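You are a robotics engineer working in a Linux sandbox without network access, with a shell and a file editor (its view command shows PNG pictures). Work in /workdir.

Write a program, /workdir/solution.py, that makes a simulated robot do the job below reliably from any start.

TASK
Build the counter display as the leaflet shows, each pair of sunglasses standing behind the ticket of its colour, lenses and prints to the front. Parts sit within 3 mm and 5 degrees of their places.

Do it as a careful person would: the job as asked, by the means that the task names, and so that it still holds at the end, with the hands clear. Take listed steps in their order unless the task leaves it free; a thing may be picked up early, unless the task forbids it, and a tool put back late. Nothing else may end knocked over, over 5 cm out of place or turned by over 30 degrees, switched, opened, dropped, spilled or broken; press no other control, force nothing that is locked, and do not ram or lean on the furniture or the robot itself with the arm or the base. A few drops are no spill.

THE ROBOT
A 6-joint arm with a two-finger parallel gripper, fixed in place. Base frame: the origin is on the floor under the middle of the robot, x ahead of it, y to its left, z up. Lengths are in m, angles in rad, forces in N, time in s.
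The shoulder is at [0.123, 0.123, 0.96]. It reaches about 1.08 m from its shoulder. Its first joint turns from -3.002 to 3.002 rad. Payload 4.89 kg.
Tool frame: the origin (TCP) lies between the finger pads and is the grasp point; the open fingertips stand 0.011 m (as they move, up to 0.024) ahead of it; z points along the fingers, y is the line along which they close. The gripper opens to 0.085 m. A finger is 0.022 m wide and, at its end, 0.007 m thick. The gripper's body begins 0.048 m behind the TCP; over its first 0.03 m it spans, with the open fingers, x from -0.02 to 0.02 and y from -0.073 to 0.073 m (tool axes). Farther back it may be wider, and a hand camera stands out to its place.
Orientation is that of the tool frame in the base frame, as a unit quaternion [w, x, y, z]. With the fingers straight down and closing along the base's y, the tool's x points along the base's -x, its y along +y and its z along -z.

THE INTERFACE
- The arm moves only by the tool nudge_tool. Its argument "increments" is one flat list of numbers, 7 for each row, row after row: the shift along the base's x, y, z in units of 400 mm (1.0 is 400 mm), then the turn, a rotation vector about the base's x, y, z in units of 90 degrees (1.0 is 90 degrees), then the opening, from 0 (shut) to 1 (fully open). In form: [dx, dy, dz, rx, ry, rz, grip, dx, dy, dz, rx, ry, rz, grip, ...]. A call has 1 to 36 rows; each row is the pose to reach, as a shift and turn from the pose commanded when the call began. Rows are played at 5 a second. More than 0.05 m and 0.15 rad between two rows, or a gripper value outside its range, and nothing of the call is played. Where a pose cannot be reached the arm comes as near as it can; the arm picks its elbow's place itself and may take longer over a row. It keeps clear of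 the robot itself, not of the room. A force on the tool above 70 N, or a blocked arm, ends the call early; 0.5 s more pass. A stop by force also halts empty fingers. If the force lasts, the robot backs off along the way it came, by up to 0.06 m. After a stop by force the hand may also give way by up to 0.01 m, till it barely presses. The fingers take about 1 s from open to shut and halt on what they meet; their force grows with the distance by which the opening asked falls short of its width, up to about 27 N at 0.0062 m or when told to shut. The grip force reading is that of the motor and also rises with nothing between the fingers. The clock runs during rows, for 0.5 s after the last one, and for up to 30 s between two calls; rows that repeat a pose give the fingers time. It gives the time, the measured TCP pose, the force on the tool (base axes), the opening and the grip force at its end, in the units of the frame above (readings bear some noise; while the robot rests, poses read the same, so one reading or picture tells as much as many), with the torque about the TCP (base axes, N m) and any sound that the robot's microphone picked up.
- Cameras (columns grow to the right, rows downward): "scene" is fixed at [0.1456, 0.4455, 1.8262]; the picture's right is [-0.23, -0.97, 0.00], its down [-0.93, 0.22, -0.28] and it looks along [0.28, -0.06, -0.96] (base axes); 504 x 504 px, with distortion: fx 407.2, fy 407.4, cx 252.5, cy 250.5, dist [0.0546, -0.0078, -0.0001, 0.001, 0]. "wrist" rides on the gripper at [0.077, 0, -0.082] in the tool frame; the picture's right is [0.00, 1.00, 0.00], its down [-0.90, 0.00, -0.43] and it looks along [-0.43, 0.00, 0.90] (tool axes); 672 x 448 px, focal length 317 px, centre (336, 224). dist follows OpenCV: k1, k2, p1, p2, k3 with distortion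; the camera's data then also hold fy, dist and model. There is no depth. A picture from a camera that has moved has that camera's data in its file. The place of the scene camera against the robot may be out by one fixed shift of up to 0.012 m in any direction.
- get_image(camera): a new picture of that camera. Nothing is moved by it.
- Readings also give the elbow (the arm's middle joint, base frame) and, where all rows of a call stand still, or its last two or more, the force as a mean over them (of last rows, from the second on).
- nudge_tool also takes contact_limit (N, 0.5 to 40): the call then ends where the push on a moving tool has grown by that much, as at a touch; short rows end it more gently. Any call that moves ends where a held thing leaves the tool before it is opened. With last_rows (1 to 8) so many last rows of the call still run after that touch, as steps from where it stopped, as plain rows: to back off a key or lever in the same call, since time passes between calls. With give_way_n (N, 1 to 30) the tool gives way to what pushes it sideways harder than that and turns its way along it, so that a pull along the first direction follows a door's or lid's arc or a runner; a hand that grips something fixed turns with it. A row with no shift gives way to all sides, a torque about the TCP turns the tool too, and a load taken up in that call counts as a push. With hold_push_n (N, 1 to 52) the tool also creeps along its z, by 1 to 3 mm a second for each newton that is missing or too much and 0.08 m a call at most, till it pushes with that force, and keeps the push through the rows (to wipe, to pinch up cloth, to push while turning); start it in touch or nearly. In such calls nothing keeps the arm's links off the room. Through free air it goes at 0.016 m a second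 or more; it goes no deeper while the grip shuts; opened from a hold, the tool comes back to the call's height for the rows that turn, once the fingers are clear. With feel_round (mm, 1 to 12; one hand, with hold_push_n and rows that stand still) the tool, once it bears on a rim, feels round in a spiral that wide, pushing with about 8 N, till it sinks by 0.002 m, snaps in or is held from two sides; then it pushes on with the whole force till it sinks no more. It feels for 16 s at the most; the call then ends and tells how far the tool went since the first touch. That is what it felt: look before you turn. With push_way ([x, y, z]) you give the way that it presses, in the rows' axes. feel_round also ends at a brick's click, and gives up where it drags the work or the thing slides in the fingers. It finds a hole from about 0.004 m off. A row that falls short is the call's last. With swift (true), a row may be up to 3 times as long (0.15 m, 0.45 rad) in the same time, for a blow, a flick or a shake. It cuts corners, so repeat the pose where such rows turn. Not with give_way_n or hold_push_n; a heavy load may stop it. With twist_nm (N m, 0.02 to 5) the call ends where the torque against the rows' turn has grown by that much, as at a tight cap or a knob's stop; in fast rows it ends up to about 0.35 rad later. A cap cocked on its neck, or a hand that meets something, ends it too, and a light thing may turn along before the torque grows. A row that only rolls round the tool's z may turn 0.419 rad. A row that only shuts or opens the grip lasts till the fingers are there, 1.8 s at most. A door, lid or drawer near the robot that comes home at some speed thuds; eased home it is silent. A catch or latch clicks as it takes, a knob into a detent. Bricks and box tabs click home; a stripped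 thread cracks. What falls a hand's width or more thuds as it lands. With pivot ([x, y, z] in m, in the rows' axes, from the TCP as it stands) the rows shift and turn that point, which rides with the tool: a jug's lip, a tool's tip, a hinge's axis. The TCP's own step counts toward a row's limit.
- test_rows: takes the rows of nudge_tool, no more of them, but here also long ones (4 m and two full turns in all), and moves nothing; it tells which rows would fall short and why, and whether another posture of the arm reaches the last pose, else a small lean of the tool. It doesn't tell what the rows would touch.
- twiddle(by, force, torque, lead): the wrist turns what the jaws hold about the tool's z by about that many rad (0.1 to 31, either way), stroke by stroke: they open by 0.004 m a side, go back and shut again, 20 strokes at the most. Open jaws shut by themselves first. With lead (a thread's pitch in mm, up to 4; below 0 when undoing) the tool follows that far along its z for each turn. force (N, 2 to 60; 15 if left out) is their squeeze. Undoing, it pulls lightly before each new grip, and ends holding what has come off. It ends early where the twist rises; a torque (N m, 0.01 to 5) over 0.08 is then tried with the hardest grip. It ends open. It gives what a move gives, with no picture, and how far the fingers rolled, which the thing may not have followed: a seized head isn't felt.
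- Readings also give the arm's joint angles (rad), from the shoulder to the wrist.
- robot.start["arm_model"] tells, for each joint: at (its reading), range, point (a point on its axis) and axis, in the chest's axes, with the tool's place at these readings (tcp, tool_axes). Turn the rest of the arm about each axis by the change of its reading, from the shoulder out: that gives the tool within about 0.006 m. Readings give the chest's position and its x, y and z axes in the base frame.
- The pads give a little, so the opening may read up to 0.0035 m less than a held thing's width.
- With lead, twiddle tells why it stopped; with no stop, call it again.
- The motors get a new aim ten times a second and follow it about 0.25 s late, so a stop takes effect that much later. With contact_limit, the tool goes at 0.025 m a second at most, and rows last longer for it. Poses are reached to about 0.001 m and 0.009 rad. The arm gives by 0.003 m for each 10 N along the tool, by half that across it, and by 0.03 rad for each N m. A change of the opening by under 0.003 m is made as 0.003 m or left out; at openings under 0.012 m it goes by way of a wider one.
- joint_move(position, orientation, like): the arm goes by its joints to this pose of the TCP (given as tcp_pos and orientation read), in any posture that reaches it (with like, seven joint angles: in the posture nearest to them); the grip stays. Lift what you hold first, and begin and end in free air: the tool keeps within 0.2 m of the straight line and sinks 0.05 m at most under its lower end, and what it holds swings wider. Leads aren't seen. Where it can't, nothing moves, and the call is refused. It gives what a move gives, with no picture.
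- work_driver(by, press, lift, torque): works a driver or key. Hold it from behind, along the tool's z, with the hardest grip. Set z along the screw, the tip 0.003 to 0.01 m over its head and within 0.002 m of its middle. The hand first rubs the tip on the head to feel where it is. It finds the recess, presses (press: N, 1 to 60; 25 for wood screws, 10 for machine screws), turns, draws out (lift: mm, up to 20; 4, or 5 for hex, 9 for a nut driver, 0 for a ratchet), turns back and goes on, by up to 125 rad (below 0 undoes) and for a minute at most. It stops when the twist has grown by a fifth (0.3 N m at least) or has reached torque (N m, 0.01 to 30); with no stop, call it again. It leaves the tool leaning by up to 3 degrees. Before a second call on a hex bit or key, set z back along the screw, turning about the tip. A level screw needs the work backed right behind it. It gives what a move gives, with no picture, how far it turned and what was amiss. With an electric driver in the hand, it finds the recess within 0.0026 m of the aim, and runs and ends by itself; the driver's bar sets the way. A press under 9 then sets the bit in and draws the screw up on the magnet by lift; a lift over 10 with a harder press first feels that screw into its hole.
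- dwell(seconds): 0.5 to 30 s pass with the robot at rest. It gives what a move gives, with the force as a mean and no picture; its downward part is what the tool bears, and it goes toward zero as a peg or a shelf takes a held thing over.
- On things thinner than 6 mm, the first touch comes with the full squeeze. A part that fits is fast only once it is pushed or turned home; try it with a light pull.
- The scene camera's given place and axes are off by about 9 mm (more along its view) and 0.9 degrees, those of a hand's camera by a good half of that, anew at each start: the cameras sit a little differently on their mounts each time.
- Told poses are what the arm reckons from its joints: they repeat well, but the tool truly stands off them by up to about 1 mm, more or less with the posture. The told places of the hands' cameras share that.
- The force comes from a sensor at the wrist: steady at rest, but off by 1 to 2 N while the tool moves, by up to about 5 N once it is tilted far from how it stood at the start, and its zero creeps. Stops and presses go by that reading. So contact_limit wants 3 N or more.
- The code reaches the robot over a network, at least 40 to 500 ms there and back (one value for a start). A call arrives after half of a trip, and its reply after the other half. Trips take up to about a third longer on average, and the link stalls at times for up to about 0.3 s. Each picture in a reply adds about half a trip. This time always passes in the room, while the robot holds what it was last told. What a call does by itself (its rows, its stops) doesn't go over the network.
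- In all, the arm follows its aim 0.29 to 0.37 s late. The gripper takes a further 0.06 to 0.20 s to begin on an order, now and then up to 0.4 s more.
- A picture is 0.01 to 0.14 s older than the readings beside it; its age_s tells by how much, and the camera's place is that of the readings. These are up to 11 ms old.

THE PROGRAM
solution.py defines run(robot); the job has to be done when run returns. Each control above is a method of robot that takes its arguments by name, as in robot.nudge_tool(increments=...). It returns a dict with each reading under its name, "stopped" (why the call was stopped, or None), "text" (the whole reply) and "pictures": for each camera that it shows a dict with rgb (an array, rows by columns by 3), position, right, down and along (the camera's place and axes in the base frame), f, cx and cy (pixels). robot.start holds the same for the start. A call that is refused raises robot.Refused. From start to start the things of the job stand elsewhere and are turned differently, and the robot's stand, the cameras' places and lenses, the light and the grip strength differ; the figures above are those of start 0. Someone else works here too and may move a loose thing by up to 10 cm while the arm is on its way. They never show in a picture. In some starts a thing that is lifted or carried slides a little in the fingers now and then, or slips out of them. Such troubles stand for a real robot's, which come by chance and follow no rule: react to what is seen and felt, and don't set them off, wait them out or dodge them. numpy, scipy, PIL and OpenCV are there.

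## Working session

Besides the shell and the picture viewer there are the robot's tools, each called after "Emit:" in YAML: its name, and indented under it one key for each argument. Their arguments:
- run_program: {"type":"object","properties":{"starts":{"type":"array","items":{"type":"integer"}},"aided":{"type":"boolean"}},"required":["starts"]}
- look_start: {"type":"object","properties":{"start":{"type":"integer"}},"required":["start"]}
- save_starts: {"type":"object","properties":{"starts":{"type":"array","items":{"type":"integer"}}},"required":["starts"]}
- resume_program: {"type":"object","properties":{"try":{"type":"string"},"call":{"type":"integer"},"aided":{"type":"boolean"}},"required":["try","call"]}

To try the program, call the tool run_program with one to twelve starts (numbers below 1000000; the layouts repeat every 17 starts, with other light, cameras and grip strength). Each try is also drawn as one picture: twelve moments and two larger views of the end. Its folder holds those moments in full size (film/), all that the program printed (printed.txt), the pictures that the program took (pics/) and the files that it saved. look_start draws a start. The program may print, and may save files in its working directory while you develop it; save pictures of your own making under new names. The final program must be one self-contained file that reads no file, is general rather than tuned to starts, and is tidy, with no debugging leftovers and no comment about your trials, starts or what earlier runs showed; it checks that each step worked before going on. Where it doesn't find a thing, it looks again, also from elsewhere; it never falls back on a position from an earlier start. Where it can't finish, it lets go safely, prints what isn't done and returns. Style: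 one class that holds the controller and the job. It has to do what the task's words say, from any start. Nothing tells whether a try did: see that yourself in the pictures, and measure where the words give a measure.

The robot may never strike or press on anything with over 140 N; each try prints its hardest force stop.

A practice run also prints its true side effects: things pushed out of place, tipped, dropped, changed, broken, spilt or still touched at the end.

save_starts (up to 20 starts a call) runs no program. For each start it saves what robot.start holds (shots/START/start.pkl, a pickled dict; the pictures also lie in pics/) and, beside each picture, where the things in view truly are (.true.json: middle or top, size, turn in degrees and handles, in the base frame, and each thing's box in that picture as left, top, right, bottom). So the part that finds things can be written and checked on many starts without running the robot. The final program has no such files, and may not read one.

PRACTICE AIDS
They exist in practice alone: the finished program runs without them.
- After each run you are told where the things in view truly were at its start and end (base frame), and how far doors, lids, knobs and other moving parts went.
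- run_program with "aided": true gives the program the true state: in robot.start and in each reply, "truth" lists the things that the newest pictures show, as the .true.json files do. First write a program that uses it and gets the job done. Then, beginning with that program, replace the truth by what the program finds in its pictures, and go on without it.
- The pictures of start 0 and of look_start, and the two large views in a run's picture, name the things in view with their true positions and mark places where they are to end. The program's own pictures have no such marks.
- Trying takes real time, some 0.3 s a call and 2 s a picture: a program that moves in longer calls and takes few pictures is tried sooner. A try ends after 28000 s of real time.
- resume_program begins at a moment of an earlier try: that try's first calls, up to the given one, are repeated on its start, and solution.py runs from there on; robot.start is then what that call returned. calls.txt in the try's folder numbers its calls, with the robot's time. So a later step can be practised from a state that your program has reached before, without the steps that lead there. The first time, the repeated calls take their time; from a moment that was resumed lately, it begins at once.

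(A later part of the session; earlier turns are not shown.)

```bash
cd /workdir && cat part2.py
```

```text
class DisplayBuilder:
    """The arm's controller, its eyes and the job."""

    def __init__(self, robot):
        self.robot = robot
        self.eye = MOUNT.copy()
        self.table = TABLE_GUESS
        self.things, self.fixtures, self.seats = [], [], []
        self.base = self.held = self.grip = None
        self.opening = 85.0
        self.take_reading(robot.start)
        self.measure_arm(robot.start)

    # ------------------------------------------------------------ the arm

    def take_reading(self, reading):
        self.reading = reading
        self.tool = np.eye(4)
        self.tool[:3, :3] = Rotation.from_quat(np.roll(reading["orientation"], -1)).as_matrix()
        self.tool[:3, 3] = np.array(reading["tcp_pos"]) * 1000
        self.gap = reading["finger_gap"] * 1000
        self.force = np.array(reading["ft_force"])

    def measure_arm(self, start):
        model = start["arm_model"]
        p = np.array(model["point"] + [model["tcp"]]) * 1000
        side = np.array(model["axis"][1])
        flat = p - np.outer(p @ side, side)
        self.arm = Record(root=p[0] + np.array(start["chest position"]) * 1000, offset=(p[6] - p[0]) @ side,
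                          upper=np.linalg.norm(flat[3] - flat[1]), fore=np.linalg.norm(flat[4] - flat[3]),
                          wrist=np.linalg.norm(np.cross(p[7] - p[5], model["axis"][6])),
                          hand=(p[7] - p[5]) @ model["axis"][6], roll=model["range"][6][1] - 0.12)

    def bearing(self, T):
        return np.arctan2(T[..., 1, 3] - self.arm.root[1], T[..., 0, 3] - self.arm.root[0])

    def posture(self, T):
        """Where the joints stand for tool poses T, the reach to spare, and the last joint's angle."""
        arm, z = self.arm, T[..., :3, 2]
        hub = T[..., :3, 3] - arm.hand * z - arm.root
        q = np.arctan2(hub[..., 1], hub[..., 0]) - np.arcsin(np.minimum(arm.offset / np.hypot(hub[..., 0], hub[..., 1]), 1))
        side = np.stack([-np.sin(q), np.cos(q), 0 * q], -1)
        link = np.cross(z, side)
        link /= np.linalg.norm(link, axis=-1, keepdims=True)
        wrist = hub - arm.wrist * link - arm.offset * side
        span = np.linalg.norm(wrist, axis=-1, keepdims=True)
        ahead = np.minimum((span ** 2 + arm.upper ** 2 - arm.fore ** 2) / (2 * span), arm.upper)
        elbow = (wrist * ahead + np.cross(wrist, side) * np.sqrt(arm.upper ** 2 - ahead ** 2)) / span
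        back, bend = -T[..., :3, 0], wrist + arm.offset * side
        joints = [hub, hub - 25 * z, bend, bend - 25 * link, wrist, wrist - 20 * side]
        joints += [wrist + s * (elbow - wrist) for s in (0.2, 0.4, 0.6)]
        return Record(joints=np.stack(joints, -2) + arm.root, spare=arm.upper + arm.fore - 5 - span[..., 0],
                      roll=np.arctan2((np.cross(link, back) * z).sum(-1), (link * back).sum(-1)))

    def reaches(self, T, margin=0.0):
        posture = self.posture(T)
        return (posture.spare > margin) & (abs(posture.roll) < self.arm.roll)

    def within_reach(self, T):
        """The poses, each drawn in toward the robot as far as the arm needs."""
        T = np.array(T)
        for _ in range(6):
            inward = (self.arm.root - T[..., :3, 3]) * (1, 1, 0)
            inward /= np.linalg.norm(inward, axis=-1, keepdims=True)
            T[..., :3, 3] += inward * np.maximum(-self.posture(T).spare, 0)[..., None]
        return T

    def between(self, A, B, step=15.0):
        """Poses from A to B, with the wrist rolling the way that its joint allows."""
        ends = np.array([A, B])
        roll, bearing = self.posture(ends).roll, self.bearing(ends)
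        level = [pose(yaw=-b) @ T @ turn("z", -r) for T, b, r in zip(ends, bearing, roll)]
        lean = rotvec(level[1] @ inv(level[0]))
        swing = np.linalg.norm(lean) + abs(roll[1] - roll[0] - bearing[1] + bearing[0])
        n = int(max(apart(A, B), 150 * swing) / step) + 1
        s = np.arange(1, n + 1)[:, None] / n
        spin = np.eye(6)[5]
        path = (twist(spin * (bearing[0] + s * (bearing[1] - bearing[0]))) @ twist(s * np.r_[0, 0, 0, lean]) @ level[0]
                @ twist(spin * (roll[0] + s * (roll[1] - roll[0]))))
        path[:, :3, 3] = A[:3, 3] + s * (B[:3, 3] - A[:3, 3])
        return path

    def paced(self, A, path, pace):
        """Rows from A along a path of close poses, so many mm each."""
        path = np.concatenate([[A], path])
        moves = np.c_[np.diff(path[:, :3, 3], axis=0), rotvec(path[1:] @ inv(path[:-1]))]
        cost = np.maximum(np.linalg.norm(moves[:, :3], axis=1), np.linalg.norm(moves[:, 3:], axis=1) / 0.003) / pace
        clock = np.r_[0, np.cumsum(cost + 1e-9)]
        rows = []
        for t in np.linspace(0, clock[-1], int(clock[-1]) + 2)[1:]:
            i = min(np.searchsorted(clock, t), len(moves)) - 1
            part = moves[i] * (t - clock[i]) / (clock[i + 1] - clock[i])
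            rows.append(twist(np.r_[0, 0, 0, part[3:]]) @ path[i])
            rows[-1][:3, 3] = path[i, :3, 3] + part[:3]
        return rows

    def play(self, poses, **options):
        """Plays the poses as rows; tells whether all of them ran."""
        origin = self.tool
        for first in range(0, len(poses), 36):
            chunk = np.array(poses[first:first + 36])
            rows = np.c_[(chunk[:, :3, 3] - origin[:3, 3]) / 400, rotvec(chunk @ inv(origin)) / (np.pi / 2),
                         np.full(len(chunk), np.clip(self.opening / 85, 0, 1))]
            try:
                self.take_reading(self.robot.nudge_tool(increments=rows.ravel().tolist(), **options))
            except self.robot.Refused as refusal:
                raise Setback(f"a move was refused: {refusal}")
            DBG.move(self, chunk[-1], options)
            if self.held and self.gap < 0.6 * self.held.width - 1.5:
                part, self.held = self.held, None
                part.T, part.astray = self.tool @ self.grip, True
                raise Setback(f"the {part.form.name} left the fingers")
            if self.reading["stopped"] or "out of reach" in self.reading["text"]:
                return False
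            origin = chunk[-1]
        return True

    def move(self, goal, pace=20.0, **options):
        """Goes straight to the goal."""
        rows = self.paced(self.tool, self.between(self.tool, goal), pace)
        return self.play(rows + rows[-1:] * 2, **options)

    def set_opening(self, opening):
        self.opening = opening
        self.play([self.tool] * 3)

    def clearance(self, poses, gap, things, load=None):
        """How near the hand, the arm and a load come to the things and fixtures, at each of the poses."""
        boxes = [solids(t.T, t.form.boxes) for t in things] + self.fixtures
        B, b = (np.concatenate(part) for part in zip(*boxes))
        own = np.tile(np.eye(4), (len(poses), 9, 1, 1))
        own[..., :3, 3] = self.posture(poses).joints
        bodies = [solids(poses, hand_boxes(gap)), (own, np.full((9, 3), 42.0))]
        if load is not None:
            bodies.append(solids(poses @ self.grip, load.form.boxes))
        least = np.full(len(poses), 60.0)
        for A, a in bodies:
            lo, hi = A[..., :3, 3].reshape(-1, 3).min(0), A[..., :3, 3].reshape(-1, 3).max(0)
            extent = (abs(B[:, :3, :3]) @ b[..., None])[..., 0] + np.linalg.norm(a, axis=1).max() + 30
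            near = ((B[:, :3, 3] + extent > lo) & (B[:, :3, 3] - extent < hi)).all(1)
            if near.any():
                least = np.minimum(least, gaps(A, a, B[near], b[near]).min(-1))
        return least

    def travel(self, goal, opening=None):
        """Goes to the goal on the lowest way that is free, and arrives with that opening."""
        start, best = self.tool, None
        if opening is not None and self.clearance(start[None], opening, self.things)[0] > 10:
            self.opening = opening
        gap = self.gap if self.held else max(self.gap, self.opening)
        things = [t for t in self.things if t is not self.held]
        ends = np.array([start, goal])
        at_ends = self.clearance(ends, gap, things, self.held)
        for rise, pull in [(None, 0)] + sorted(itertools.product((0, 30, 70, 120, 180, 250), (0, 120, 240)), key=sum):
            stops = [start, goal]
            if rise is not None:
                tops = [raised(T, ends[:, 2, 3].max() + rise - T[2, 3]) for T in ends]
                drawn = [shifted(T, pose(yaw=self.bearing(T))[:3, 0] * -min(pull, max(self.radius(T) - 480, 0))) for T in tops]
                stops[1:1] = [tops[0], *drawn, tops[1]] if pull else tops
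            legs = [self.within_reach(self.between(A, B)) for A, B in zip(stops, stops[1:]) if apart(A, B) + angle(A, B) > 0.01]
            legs = legs or [goal[None]]
            path = np.concatenate(legs)
            away = [np.linalg.norm(path[:, :2, 3] - T[:2, 3], axis=1) + 100 * angle(path, T) for T in ends]
            needed = np.minimum(18, np.minimum(*(c - 1.5 + 0.25 * d for c, d in zip(at_ends, away))))
            margin = (self.clearance(path, gap, things, self.held) - needed).min()
            if best is None or margin > best[0]:
                best = margin, legs
            if margin >= 0:
                break
        DBG("travel", rise, pull, best[0], at_ends)
        if best[0] < -12:
            raise Setback("no free way was found")
        rows = [start]
        for leg in best[1]:
            rows += self.paced(rows[-1], leg, 35.0 if self.held else 45.0) + [leg[-1]]
        if not self.play(rows[1:] + rows[-1:]) and apart(self.tool, goal) > 10:
            raise Setback("the arm was stopped on its way")
        if opening not in (None, self.opening):
            self.set_opening(opening)

    def radius(self, T):
        return np.linalg.norm(T[:2, 3] - self.arm.root[:2])

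    def viewpoint(self, target, distance, heading, pitch=0.0, roll=0.0):
        """The tool pose from which the hand camera shows the target beside the fingers."""
        T = pose(*target, heading) @ turn("x", roll) @ turn("y", -pitch) @ DOWN
        return T @ inv(self.eye @ turn("x", 6 * DEG) @ pose(z=distance))

    def look(self, target, distance, heading=None, pitch=5 * DEG, roll=0.0):
        """Takes a picture of the target from about there, or from as near to there as is free and within reach."""
        heading = self.bearing(pose(*target)) if heading is None else heading
        options = sorted(itertools.product((0, 40, 80, 130, 190), (0, 10, 20, 30)), key=lambda o: o[0] + 5 * o[1])
        poses = np.array([self.viewpoint(target, distance + more, heading, pitch + lean * DEG, roll) for more, lean in options])
        drawn = self.within_reach(poses)
        room = self.clearance(drawn, 85, [t for t in self.things if t is not self.held], self.held)
        cost = np.arange(len(poses)) + 0.3 * apart(poses, drawn) + 5 * np.maximum(25 - room, 0)
        self.travel(drawn[np.argmin(cost)], None if self.held else 85.0)
        return self.picture()

    # ------------------------------------------------------------ the eyes

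    def picture(self, camera="wrist"):
        return self.make_view(self.robot.get_image(camera=camera)["pictures"][camera], camera == "wrist")

    def make_view(self, picture, on_hand):
        told = np.eye(4)
        told[:3, :3] = Rotation.from_matrix(np.array([picture[k] for k in ("right", "down", "along")]).T).as_matrix()
        told[:3, 3] = np.array(picture["position"]) * 1000
        rgb = picture["rgb"].astype(np.float32)
        view = Record(rgb=rgb, smooth=cv2.GaussianBlur(rgb, (0, 0), 0.6), f=picture["f"], dist=picture.get("dist"),
                      centre=np.array([picture["cx"], picture["cy"]]) - 0.5, slopes={}, tones={}, told=told, tool=None,
                      hand=hand_boxes(self.gap + 2 * bool(self.held))[:14])
        if on_hand:
            self.tool[:3, :3] = (told @ inv(MOUNT))[:3, :3]
            view.tool = self.tool.copy()
            if self.held:
                self.held.T = self.tool @ self.grip
        DBG.view(self, view)
        return view

    def camera(self, view):
        return view.told if view.tool is None else view.tool @ self.eye

    def project(self, view, T, P):
        """The pixels of points in the frame T, and which of them the picture shows past the fingers."""
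        C = apply(inv(self.camera(view)) @ T, P)
        uv = pixels(view, C)
        return uv, (C[..., 2] > 20) & in_picture(view, uv) & (sample(self.past_fingers(view), uv) > 0.9)

    def past_fingers(self, view):
        """A mask of the pixels that the fingers leave free."""
        if "free" not in view.tones:
            mask = view.tones["free"] = np.ones(view.rgb.shape[:2], np.float32)
            for lo, hi in view.hand[:10] + [[-1.5], [1.5]] if view.tool is not None else ():
                uv = pixels(view, apply(inv(self.eye), list(itertools.product(*zip(lo, hi)))))
                cv2.fillConvexPoly(mask, cv2.convexHull(np.clip(uv, -9999, 9999).astype(np.int32)), 0)
        return view.tones["free"]

    def tone(self, view, name):
        """How much each pixel looks like that material."""
        if name not in view.tones:
            tint = tints(view.smooth) - self.cast
            bare = (abs(tint[::3, ::3, :2]).max(2) < 0.04) & (abs(tint[::3, ::3, 2]) < 0.5)
            tint[..., 2] -= np.median(tint[::3, ::3, 2][bare]) if bare.sum() > 500 else 0
            lo, hi = np.transpose(TONES[name]).astype(np.float32)
            soft = 0.04 + 0.4 * np.minimum(abs(lo), abs(hi))
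            soft[2] = 0.19
            view.tones[name] = np.clip(np.minimum(tint - lo, hi - tint) / soft + 0.5, 0, 1).prod(2).astype(np.float32)
        return view.tones[name]

    def visible(self, view, form, T, others=()):
        """The edge points of a shape at T that a view shows, with their pixels and normals."""
        camera = self.camera(view)
        M = inv(camera) @ T
        P, D = outline(form, inv(M)[:3, 3])
        C = apply(M, P)
        uv = pixels(view, C)
        along = pixels(view, apply(M, P + D)) - uv
        length = np.linalg.norm(along, axis=1)
        ok = (C[:, 2] > 20) & in_picture(view, uv) & (length * C[:, 2] / view.f > 0.15)
        screens = [(T, form.screens, -0.25), (view.tool, view.hand, 1.5)]
        for U, boxes, margin in screens + [(thing.T, thing.form.boxes, 0.5) for thing in others]:
            back = inv(U)
            ok[ok] = ~hidden(apply(back, camera[:3, 3]), apply(back @ T, P[ok]), boxes, margin)
        return Record(P=P[ok], uv=uv[ok], normal=along[ok, ::-1] * (-1, 1) / length[ok, None], length=length[ok])

    def search(self, form, T, views, spans, steps, others=(), about=None, probes=()):
        """The pose on a grid round T (shifts and turns in the frame 'about', else its own) that the edges bear out best.

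        With probes, which are such shifts and turns, the edges that they would move count most.
        """
        about = T if about is None else about
        axes = [np.arange(-round(a / b), round(a / b) + 1) * b if a else [0] for a, b in zip(spans, steps)]
        poses = about @ twist(np.array(list(itertools.product(*axes)))) @ inv(about) @ T
        total, count = np.zeros(len(poses)), 0
        for view in views:
            edges = self.visible(view, form, T, others)
            if len(edges.P) < 5:
                continue
            worth = np.ones(len(edges.P))
            if len(probes):
                moved = [self.project(view, about @ twist(probe) @ inv(about) @ T, edges.P)[0] - edges.uv for probe in probes]
                worth = edges.length * np.clip(abs((moved * edges.normal).sum(-1)).max(0) / 2, 0.1, 1)
            P, normal, worth = (a[::len(a) // 160 + 1] for a in (edges.P, edges.normal, worth))
            M = (inv(self.camera(view)) @ poses).astype(np.float32)
            C = P.astype(np.float32) @ M[:, :3, :3].transpose(0, 2, 1) + M[:, None, :3, 3]
            blur = float(np.clip(round(0.9 * steps[0] * view.f / np.median(C[0, :, 2])) / 2, 1, 6))
            weights = np.c_[normal[:, 0] ** 2, 2 * normal[:, 0] * normal[:, 1], normal[:, 1] ** 2].astype(np.float32)
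            S = sample(slopes(view, blur), pixels(view, C))
            across = np.maximum((S * weights).sum(-1), 0)
            strength = np.sqrt(np.maximum(2 * across - S[..., 0] - S[..., 2], 0))
            total += (strength / (strength + 0.08)) @ worth
            count += worth.sum()
        return (poses[np.argmax(total)], total.max() / count) if count else (T, 0.0)

    def adjust(self, sightings, sigma, reaches=(3, 2, 2, 1.5)):
        """Fits x, of spread sigma, so that shapes lie on the pictures' edges.

        A sighting holds a view, a shape, the shape's pose in that camera's frame as a function of x,
        and the things that may hide it.
        """
        sigma = np.add(sigma, 1e-6)
        x = np.zeros(len(sigma))
        for reach in reaches:
            rows = []
            for view, form, place, others in sightings:
                edges = self.visible(view, form, self.camera(view) @ place(x), others)
                if len(edges.P):
                    offset, strength = edge_offsets(view, edges.uv, edges.normal, reach)
                    nudged = np.array([place(x + e) for e in np.diag(sigma * 1e-3)])
                    moved = pixels(view, edges.P @ nudged[:, :3, :3].transpose(0, 2, 1) + nudged[:, None, :3, 3]) - edges.uv
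                    rows.append(np.c_[-offset, ramp(strength, 0.02, 0.1), (moved * edges.normal).sum(2).T / 1e-3])
            if not rows:
                return Record(x=x, good=0.0, count=0, spread=sigma)
            rows = np.vstack(rows)
            r, trust, J, u = rows[:, 0], rows[:, 1], rows[:, 2:], np.zeros(len(x))
            for _ in range(4):
                w = trust / (1 + ((r + J @ u) / (0.3 * reach)) ** 2) ** 2
                H = (J.T * w) @ J + np.eye(len(x))
                u = -np.linalg.solve(H, J.T @ (w * r) + x / sigma)
            x, r = x + u * sigma, r + J @ u
        return Record(x=x, good=np.mean((abs(r) < 0.47 * reach) & (trust > 0.2)), count=len(r),
                      spread=np.sqrt(np.diag(inv(H))) * sigma)

    def fit(self, form, T, views, sigma, others=(), about=None, log=True):
        """The pose near T, within the spreads sigma in the frame 'about' or its own, that fits the views' edges."""
        about = T if about is None else about
        rest = inv(about) @ T
        scale = np.clip(0.8 * views[-1].f / apart(self.camera(views[-1]), T @ pose(z=form.size[2])), 1, 1.6)
        result = self.adjust([(view, form, lambda x, M=inv(self.camera(view)) @ about: M @ twist(x) @ rest, others)
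                              for view in views], sigma, np.array([3, 2, 2, 1.5]) * scale)
        result.T = about @ twist(result.x) @ rest
        log and DBG.fit(self, form, result, views, others)
        return result

    def fit_colour(self, colour, T, views, span):
        """The pose near T on the table at which the views show most of a pair of sunglasses in its colour."""
        points, x = GLASSES.P[GLASSES.R > 0], np.zeros(3)

        def at(x):
            return pose(x[0], x[1], 0, x[2] / 60) @ pose(yaw=yaw_of(T), z=T[2, 3]) @ tumble

        tumble, spot = inv(pose(*T[:3, 3], yaw_of(T))) @ T, pose(*T[:2, 3])
        for blur in (3.0, 1.5):
            shown = []
            for view in views:
                M, ok = inv(self.camera(view)) @ spot, self.project(view, spot @ at(x), points)[1]
                if ok.sum() > 20:
                    width = blur * view.f / np.median(apply(M @ at(x), points[ok])[:, 2])
                    shown.append((view, M, points[ok], cv2.GaussianBlur(self.tone(view, colour), (0, 0), width)))
            if not shown:
                return T, 0.0

            def cover(x):
                return np.concatenate([sample(image, pixels(v, apply(M @ at(x), P))) for v, M, P, image in shown]).mean()

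            x = minimize(lambda x: 0.002 * x @ x / span ** 2 - cover(x), x, method="L-BFGS-B", options=dict(eps=0.1, maxiter=25)).x
        return spot @ at(x), cover(x)

    def plan_map(self, views, images, frame, size, cell):
        """The views' images laid onto the level plane of a frame, and averaged."""
        X, Y = np.meshgrid(*[np.arange(-s / 2, s / 2, cell) for s in size])
        P = apply(frame, np.stack([X, Y, 0 * X], -1).reshape(-1, 3))
        total, weight = np.zeros(len(P), np.float32), np.zeros(len(P), np.float32)
        for view, image in zip(views, images):
            eye = self.camera(view)[:3, 3]
            uv, ok = self.project(view, np.eye(4), P)
            w = ((eye[2] - frame[2, 3]) / np.linalg.norm(P[ok] - eye, axis=1)) ** 4
            total[ok] += w * sample(image, uv[ok])
            weight[ok] += w
        return (total / np.maximum(weight, 0.02)).reshape(X.shape)

    def bars(self, form, views, images, frame, size, count):
        """Poses and scores of the places on the table, within a rectangle, that look most like a shape from above."""
        cell = 2.0 if form.bar[0] < 50 else 4.0
        frame = pose(*frame[:2, 3], self.table, yaw_of(frame))
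        found = find_bars(self.plan_map(views, images, raised(frame, form.level), size, cell), cell, *form.bar, count)
        return [(frame @ pose(c * cell - size[0] / 2, r * cell - size[1] / 2, 0, yaw), score) for c, r, yaw, score in found]

    def best_views(self, views, form, T, count=3):
        """The views that show most of a thing, and from closest."""
        def worth(view):
            return self.project(view, T, form.P[::5])[1].mean() ** 2 / apart(self.camera(view), T)
        return sorted(views, key=worth)[-count:]

    def refine(self, form, T, views, colour=None, others=(), span=8.0):
        """Fits a thing that stands on the table near T, whichever way round it is turned."""
        flips = [T, T @ pose(yaw=np.pi)] if form.sided else [T]
        if form is GLASSES:
            flips = [U for U, cover in (self.fit_colour(colour, U, views, span) for U in flips) if cover > 0.25]
            if not flips:
                return Record(T=T, good=0.0, count=0)
            span = 4.0
        radius = form.size[:2].max() / 2
        spans, steps = (span, span, 0, 0, 0, min(span / radius, np.pi / 4)), (2, 2, 1, 1, 1, min(2 / radius, 0.15))
        T = max((self.search(form, U, views, spans, steps, others) for U in flips), key=lambda r: r[1])[0]
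        return self.fit(form, T, views, (3, 3, 0.5, 0.002, 0.002, 3 / radius), others)

    def find(self, form, views, frame, size, count, colour=None, others=()):
        """Up to so many things of one form that stand on the table within a rectangle, the surest first."""
        found = []
        for T, score in self.bars(form, views, [self.tone(v, colour or form.tone) for v in views], frame, size, count + 8):
            if score > 0.15 and len(found) < count + 2 and not any(overlap(form, T, other) for other in others):
                seen = self.refine(form, T, self.best_views(views, form, T), colour, others)
                if self.convincing(form, seen):
                    found.append(thing_at(form, seen.T, colour, worth=seen.good * score))
        kept = []
        for thing in sorted(found, key=lambda thing: -thing.worth):
            if not any(overlap(form, thing.T, other) for other in kept):
                kept.append(thing)
        return kept[:count]

    @staticmethod
    def convincing(form, seen):
        return seen.count >= 20 and seen.good > (0.38 if form is GLASSES else 0.45)

    def lettered(self, thing, view):
        """Whether the long face of a thing that the view shows bears a print, and whether that is its front."""
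        front = apply(inv(thing.T), self.camera(view)[:3, 3])[1] < 0
        half, low, high = thing.form.lettering
        X, Z = np.meshgrid(np.arange(-half, half, 0.5), np.arange(low, high, 0.5))
        uv, ok = self.project(view, thing.T, np.stack([X, 0 * X + thing.form.size[1] * (0.5 - front), Z], -1))
        face = np.log(sample(view.smooth, uv)[:, ok.all(0)] + 30)
        if face.shape[1] < 20:
            raise Setback(f"the {thing.form.name}'s face is out of sight")
        contrast = (cv2.GaussianBlur(face, (0, 0), 1.0) - cv2.blur(face, (21, 1))).std((0, 1)).max()
        DBG("lettering", thing.form.name, thing.colour, contrast, front)
        return contrast > 0.04, front
```

```bash
cd /workdir && sed -n 1,300p part3.py
```

```text
    # ------------------------------------------------------------ taking stock

    def spot_base(self, view, frame, size):
        """The base's rough pose, from the colour of its wood."""
        tint = tints(view.smooth)
        usual = np.median(tint[tint[..., 2] > np.percentile(tint[..., 2], 60)], axis=0)
        wood = ramp(tint[..., 0] - usual[0], 0.08, 0.25) * ramp(tint[..., 2] - usual[2], -1.8, -1.4)
        return self.bars(BASE, [view], [wood.astype(np.float32)], frame, size, 1)[0][0]

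    def calibrate(self, scene):
        """Looks at the base from several sides and finds its pose, the table's colour and the hand camera's true mount."""
        rough = self.spot_base(scene, pose(600, 300), (1200, 1800))
        heading = yaw_of(rough) + np.sign(rough[:2, 1] @ (rough[:2, 3] - self.arm.root[:2])) * np.pi / 2
        self.fixtures = [solids(pose(*rough[:3, 3], heading - np.pi / 2), np.array([block(2000, 700, -50, 150)]))]
        views, sightings = [], []
        for swing, pitch, roll, distance in ((0, -5, 0, 340), (-90, -5, 0, 330), (-30, -5, 30, 300), (0, 30, 0, 300),
                                             (30, -5, -30, 300), (90, -5, 0, 330), (0, 0, 0, 270)):
            view = self.look(apply(rough, (0, 0, 22)), distance, heading + swing * DEG, pitch * DEG, roll * DEG)
            if not views:
                rough = self.spot_base(view, rough, (600, 450))
            tries = [self.search(BASE, rough @ pose(yaw=flip), [view], (20, 20, 24, 0, 0, 3 * DEG), (4, 4, 8, 1, 1, 1.5 * DEG))
                     for flip in ((0,) if views else (0, np.pi))]
            tries = [self.search(BASE, T, [view], (4, 4, 6, 0, 0, DEG), (1, 1, 2, 1, 1, 0.5 * DEG)) for T, _ in tries]
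            seen = self.fit(BASE, max(tries, key=lambda t: t[1])[0], [view], (5, 5, 5, 0.02, 0.02, 0.02))
            view.slopes.clear()
            if seen.good > 0.55:
                views.append(view)
                sightings.append(inv(self.camera(view)) @ seen.T)
                rough = pose(*seen.T[:3, 3], yaw_of(seen.T))
        if len(views) < 5:
            raise Setback("the base was not found")

        def misses(x):
            return np.concatenate([(pixels(v, apply(inv(v.tool @ self.eye @ twist(x[4:])) @ rough @ pose(*x[:4]), BASE.P[::20]))
                                    - pixels(v, apply(M, BASE.P[::20]))).ravel() for v, M in zip(views, sightings)])

        x = least_squares(misses, np.zeros(10), x_scale=(5, 5, 5, 0.02, 5, 5, 5, 0.01, 0.01, 0.01), loss="soft_l1").x
        self.eye = self.eye @ twist(x[4:])
        self.base = thing_at(BASE, rough @ pose(*x[:4]))
        self.table, self.heading, self.things = self.base.T[2, 3], heading, [self.base]
        around = np.array([a + s * np.subtract(b, a) for a, b in rim(400, 224, 0) for s in np.linspace(0, 1, 30)])
        shown = [(view, *self.project(view, self.base.T, around)) for view in views]
        self.cast = np.median(np.vstack([tints(sample(view.smooth, uv[ok])) for view, uv, ok in shown]), axis=0)
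        return views

    def fit_mount(self, things, views):
        """Refines the hand camera's mount, the table's height and the poses of things that rest on it, all at once."""
        def rest(x, i):
            return things[i].T @ pose(x[7 + 3 * i], x[8 + 3 * i], x[6], x[9 + 3 * i])

        for thing in things:
            thing.T = pose(*thing.T[:2, 3], self.table, yaw_of(thing.T))
        x = self.adjust([(view, thing.form, lambda x, v=view, i=i: inv(v.tool @ self.eye @ twist(x[:6])) @ rest(x, i), ())
                         for view in views for i, thing in enumerate(things)],
                        (5, 5, 5, 0.01, 0.01, 0.01, 3) + (5, 5, 0.02) * len(things), (5, 4, 3, 2, 1.5)).x
        self.eye, self.table = self.eye @ twist(x[:6]), self.table + x[6]
        for i, thing in enumerate(things):
            thing.T = rest(x, i)

    def read_leaflet(self, bench):
        """Finds the leaflet's plan; gives its pose and the colour that it shows over each post."""
        for across in (130, 20, 240, -100, -220):
            view = self.look(apply(bench, (across, 195, 45)), 310, self.heading, 30 * DEG)
            tries = [T if T[:2, 0] @ bench[:2, 0] > 0 else T @ pose(yaw=np.pi) for T, _ in
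                     self.bars(PLAN, [view], [self.tone(view, "wood")], bench @ pose(across, 230), (500, 220), 4)]
            T, score = max((self.search(PLAN, T, [view], (16, 20, 0, 0, 0, 0.2), (2, 2, 1, 1, 1, 0.03)) for T in tries),
                           key=lambda t: t[1])
            seen = self.fit(PLAN, T, [view], (3, 3, 1, 0.02, 0.005, 0.03))
            if seen.good > 0.7 and seen.count > 0.6 * len(PLAN.P):
                break
        else:
            raise Setback("the leaflet's plan was not found")
        view = self.look(apply(seen.T, (0, 0, 45)), 220, yaw_of(seen.T) + np.pi / 2, 35 * DEG)
        T = self.fit(PLAN, seen.T, [view], (3, 3, 1, 0.02, 0.005, 0.03)).T @ SHEET
        spots = [(x, y) for y in (-56, 16) for x in (-85, 85)]
        patch = np.array([(x, y, 0) for x in range(-70, 71, 2) for y in range(-12, 13, 2)])
        tint = np.array([tints(sample(view.smooth, self.project(view, T, (patch + (*spot, 0)) * PLAN_SCALE)[0]))[:, :2].mean(0)
                         for spot in spots])
        hue = dict(zip(COLOURS, np.array([(0.9, 0.45), (0.2, -1), (-0.4, 0.9), (-0.85, -0.5)])))
        order = max(itertools.permutations(COLOURS), key=lambda names: sum(t @ hue[n] for t, n in zip(tint, names)))
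        DBG("plan", order, tint - tint.mean(0))
        return T, dict(zip(spots, order))

    def fill_racks(self, views):
        """Finds the parts that stand in the racks."""
        for rack in [t for t in self.things if t.form in RACKS]:
            for at, forms in RACKS[rack.form]:
                if any(t.on is rack and apart(t.slot, at) < 1 for t in self.things):
                    continue
                parts = [thing_at(form, rack.T @ at, None, rack, slot=at) for form in forms]
                part, seen = max(((part, self.fit_seated(part, self.best_views(views, part.form, part.T))) for part in parts),
                                 key=lambda pair: pair[1].good)
                DBG("rack", part.form.name, seen.good)
                if seen.good > 0.35 or part.form is MIRROR:
                    part.T = seen.T
                    if part.form is TICKET:
                        strip = [(x, 0, 22) for x in range(-14, 15, 2)]
                        shown = [(v, *self.project(v, part.T, strip)) for v in self.best_views(views, TICKET, part.T)]
                        part.colour = max(COLOURS, key=lambda c: sum(sample(self.tone(v, c), uv)[ok].sum() for v, uv, ok in shown))
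                    self.things.append(part)

    def fit_seated(self, part, views, span=1.0):
        """Fits a part that stands in a hole or slot, where it may lean."""
        others = self.around(part)
        T = part.on.T @ part.slot
        about = T @ pose(z=7)
        if part.form is MIRROR:
            T = self.search(MIRROR, T, views, (3, 0, 0, 0.07, 0, 0.012), (1, 1, 1, 0.007, 1, 0.012), others, about)[0]
            return self.fit(MIRROR, T, views, (1, 0.5, 0.5, 0.02, 0.001, 0.01), others, about)
        step = min(1 / part.form.size[2], 0.04)
        lean = 0.08 if part.form is TICKET else 0.02
        T = self.search(part.form, T, views, (span, span, 0, lean, 0.02, 0), (1, 1, 1, step, step, 1), others, about)[0]
        return self.fit(part.form, T, views, (0.6, 0.6, 0.4, lean / 2, 0.01, 0.02), others, about)

    def around(self, thing):
        return [t for t in self.things if t is not thing and apart(t.T, thing.T) < 330]

    def missing(self):
        wanted = [(POST_RACK, None, 1), (TICKET_RACK, None, 1), (STAND, None, 1), (HEADER, None, 1), (CRADLE, None, 4),
                  *((GLASSES, colour, 1) for colour in COLOURS), (UPRIGHT, None, 2), (TALL_POST, None, 2), (MIRROR, None, 1),
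                  *((TICKET, colour, 1) for colour in COLOURS), (SHORT_POST, None, 2)]
        counts = [(form, colour, n - sum(t.form is form and t.colour == colour for t in self.things)) for form, colour, n in wanted]
        return [entry for entry in counts if entry[2] > 0]

    def take_stock(self):
        """Calibrates the camera, reads the leaflet and finds every part."""
        scene = self.make_view(self.robot.start["pictures"]["scene"], False)
        self.move(raised(self.tool, max(0, self.table + 290 - self.tool[2, 3])))
        try:
            views = self.calibrate(scene)
        except Setback:
            self.travel(self.within_reach(pose(380, -150, self.table + 320) @ DOWN))
            views = self.calibrate(self.picture("scene"))
        bench = pose(*self.base.T[:3, 3], self.heading - np.pi / 2)
        self.fixtures = [solids(bench, np.array([block(2000, 700, -50, 0), block(700, 330, 0, 215, 560, -100),
                                                 block(700, 700, 0, 190, -560, 0), block(700, 370, 0, 215, 560, 200)]))]
        sheet, colours = self.read_leaflet(bench)
        self.fixtures.append(solids(sheet, LEAFLET))
        stations = ((-400, 80, 20), (-420, -150, 20), (-130, -190, 0), (130, -190, 0), (330, -150, 0), (520, -130, -20), (420, 70, -20))
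        for shift, pitch in ((0, 5), (90, 20), (-70, -10)):
            views += [self.look(apply(bench, (u + shift * np.sign(u), v, 20)), 400, self.heading + swing * DEG, pitch * DEG)
                      for u, v, swing in stations]
            for stage in ((POST_RACK, TICKET_RACK, STAND, HEADER, CRADLE), (GLASSES, SHORT_POST)):
                for form, colour, count in self.missing():
                    if form in stage:
                        self.things += self.find(form, views, bench @ pose(0, -20), (1300, 720), count, colour, self.things)
                if STAND in stage:
                    self.fit_mount([t for t in self.things if t.form in (BASE, POST_RACK, TICKET_RACK, HEADER, CRADLE)], views)
                    self.fill_racks(views)
                for view in views:
                    view.slopes.clear()
            if not self.missing():
                break
        else:
            raise Setback("not found: " + ", ".join(f"{colour or ''} {form.name}".strip() for form, colour, _ in self.missing()))
        across = np.concatenate([apply(inv(bench) @ t.T, t.form.P)[:, 0] for t in self.things])
        self.fixtures = [solids(raised(bench, self.table - bench[2, 3]),
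                                np.array([block(2000, 800, -50, -6), block(400, 800, 0, 220, across.max() + 290),
                                          block(400, 800, 0, 120, across.min() - 320)])), solids(sheet, LEAFLET)]
        self.list_seats(colours)
        DBG("stock", [(t.form.name, t.colour, (inv(bench) @ t.T)[:2, 3].round()) for t in self.things])

    def list_seats(self, colours):
        """The seats in the leaflet's order.

        Each tells its step, its part, the seats beneath it, its pose on the base, how deep the part goes in,
        the rims that take it, and how far in front of it the hand stops to see these.
        """
        def seat(step, form, on, at, depth, aside, rims=None, colour=None):
            self.seats.append(Record(step=step, form=form, on=on, at=at, depth=depth, aside=aside, colour=colour, part=None,
                                     mouth=rims and mouth(rims)))
            return self.seats[-1]

        uprights = [seat(1, UPRIGHT, [], pose(x, 74, 6), 16, 0) for x in (-75, 75)]
        mirror = seat(2, MIRROR, uprights, pose(0, 74, 22), 150, 22)
        seat(3, HEADER, uprights + [mirror], pose(0, 74, 160), 12, 45)
        posts = {(x, y): seat(4, form, [], pose(x, y, 6), 16, 0)
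                 for form, y in ((TALL_POST, 16), (SHORT_POST, -56)) for x in (-85, 85)}
        cradles = {spot: seat(5 + (spot[1] > 0), CRADLE, [posts[spot]], posts[spot].at @ pose(0, -6, posts[spot].form.boxes[0, 1, 2]),
                              10, 55) for spot in colours}
        for spot, cradle in cradles.items():
            seat(7, TICKET, [cradle], cradle.at @ pose(0, -19.5, 15), 7, 15, rim(36.6, 3.6, 6.2), colours[spot])
        for spot, cradle in cradles.items():
            seat(8, GLASSES, [cradle], cradle.at @ pose(0, 6, 16), 6, 0, None, colours[spot])

    # ------------------------------------------------------------ keeping track

    def shift(self, thing, T):
        """Notes a thing's new pose; what stands on it goes along."""
        change = T @ inv(thing.T)
        for other in self.things:
            if other is thing or other.on is thing:
                other.T = change @ other.T

    def locate(self, thing, views, trust=True):
        """Finds a thing that stands on the table again, also if it was moved; tells whether it is in sight."""
        others = self.around(thing)
        seen = self.refine(thing.form, thing.T, views, thing.colour, others, 4.0)
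        if self.convincing(thing.form, seen):
            if trust or apart(seen.T, thing.T) > 4:
                self.shift(thing, seen.T)
            return True
        found = self.find(thing.form, views, thing.T, np.add(thing.form.bar[0], (260, 260)), 1, thing.colour,
                          [t for t in others if t.on is not thing])
        DBG("moved?", thing.form.name, thing.colour, seen.good, seen.count, [apart(f.T, thing.T) for f in found])
        for match in found:
            turned = not thing.form.sided and match.T[:2, 0] @ thing.T[:2, 0] < 0
            self.shift(thing, match.T @ pose(yaw=np.pi * turned))
        return bool(found)

    def sight(self, part):
        """Looks at a part and its neighbours, until the part is found."""
        carrier = part.on or part
        for distance, swing, pitch in ((230, 0, 5), (340, 0, 5), (330, -50, 15), (330, 50, -10)):
            top = apply(part.T, (0, 0, 0.7 * part.form.size[2]))
            view = self.look(top, distance, self.bearing(part.T) + swing * DEG, pitch * DEG)
            found = self.locate(carrier, [view])
            for other in self.things:
                if other.on is None and other is not carrier and self.project(view, other.T, other.form.P)[1].mean() > 0.8:
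                    self.locate(other, [view], trust=False)
            if found and part.on:
                seen = self.fit_seated(part, [view])
                found = self.convincing(part.form, seen) or part.form is MIRROR
                part.T = seen.T if found else part.T
            if found:
                return view
        raise Setback(f"the {part.form.name} was not found")

    def read_front(self, part):
        """Turns a part's own frame so that its print is on the front."""
        heading = yaw_of(part.T) + np.sign(part.T[:2, 1] @ (part.T[:2, 3] - self.arm.root[:2])) * np.pi / 2
        view = self.look(apply(part.T, (0, 0, 15)), 190, heading - np.pi / 2, 0.0, 38 * DEG)
        printed, front = self.lettered(part, view)
        if printed != front:
            part.T = part.T @ pose(yaw=np.pi)
            if part.on:
                part.slot = part.slot @ pose(yaw=np.pi)

    # ------------------------------------------------------------ handling

    @staticmethod
    def grasps(form):
        """Each way to hold a part: its cost, the tool's pose in the part's frame, and the width between the jaws."""
        found = []
        for rank, (yaw, x, y, z, past) in enumerate(form.grips):
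            width = form.size[0 if yaw else 1] - 2 * abs(y)
            for tilt, flip in itertools.product(range(-56, 57, 8), (0, 180)):
                G = (pose(x, y, z, (yaw + flip) * DEG) @ turn("y", tilt * DEG) @ DOWN @ pose(z=past - fingertip(width)))
                if gaps(*solids(G, hand_boxes(width)[6:]), *solids(np.eye(4), form.boxes)).min() > 0.5:
                    found.append((abs(tilt) / 8 + (tilt / 30) ** 2 + abs(x) / 8 + 0.6 * (rank % 2) + yaw / 180, G, width))
        return sorted(found, key=lambda grasp: grasp[0])

    def approach_cost(self, T, gap, part, supports, lift):
        """What it costs to come down onto the tool pose T and rise from it; infinite where that can't be done."""
        ends = np.array([T, raised(T, lift)])
        if not self.reaches(ends).all():
            return np.inf
        way = self.within_reach([raised(T, dz) for dz in (0, 8, 20, 35, 50, 70, 90, 120)])
        room = self.clearance(way, gap, [t for t in self.things if t is not part and t not in supports]).min()
        if supports:
            boxes = [np.concatenate(p) for p in zip(*(solids(t.T, t.form.boxes) for t in supports))]
            room = min(room, gaps(*solids(T, hand_boxes(gap)), *boxes).min() + 4)
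        spare = self.posture(ends).spare.min()
        return np.inf if room < 1.5 or T[2, 3] < self.table else 40 / room + 0.1 * max(25 - spare, 0)

    def plan_grasp(self, part, seat, jaws=None):
        """The best grasp for taking a part from where it is to its seat, or None."""
        best = None
        goals = [self.base.T @ seat.at @ pose(yaw=2 * np.pi * k / part.form.turns) for k in range(part.form.turns)]
        lift = 30 + (part.on.form.size[2] - part.slot[2, 3] if part.on else 0)
        for cost, G, width in self.grasps(part.form):
            if best and cost + 1.4 > best.cost:
                break
            if not self.reaches(part.T @ G) or jaws is not None and G[:3, 1] @ jaws < 0.5:
                continue
            supports = [self.base] + [s.part for s in seat.on if s.form is CRADLE]
            placing, k = min((self.approach_cost(goal @ G, width + 7, part, supports, seat.depth + 8), k)
                             for k, goal in enumerate(goals))
            if best and cost + placing > best.cost or np.isinf(placing):
                continue
            for slack, toll in ((22, 0), (14, 1), (8, 3)):
                total = cost + placing + toll + self.approach_cost(part.T @ G, width + slack, part, [part.on] if part.on else [], lift)
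                if np.isfinite(total) and (best is None or total < best.cost):
                    best = Record(cost=total, G=G, width=width, opening=width + slack, lift=lift,
                                  turn=pose(yaw=2 * np.pi * k / part.form.turns))
        DBG("grasp", part.form.name, best and (best.cost, best.G[:3, 3], np.degrees(np.arccos(-best.G[2, 2])), best.opening))
        return best

    def pick(self, part, grasp, first_view):
        """Takes a part and lifts it clear."""
        above = self.headroom(part, part.T @ grasp.G, grasp.opening) + 22
        self.travel(self.within_reach(raised(part.T @ grasp.G, above)), grasp.opening)
        view = self.picture()
        if part.on:
            seen = self.fit(part.form, part.T, [view], (1.2, 1.2, 0.3, 0.004, 0.004, 0.02), self.around(part))
        else:
            seen = self.fit(part.form, part.T, [view], (2, 2, 0.3, 0, 0, 4 / part.form.size[0]), self.around(part))
        DBG("pregrasp", seen.good, seen.count, seen.x[:3], np.degrees(seen.x[3:]))
        if not self.convincing(part.form, seen) and part.form is not MIRROR:
            raise Setback(f"the {part.form.name} is no longer where it was")
```

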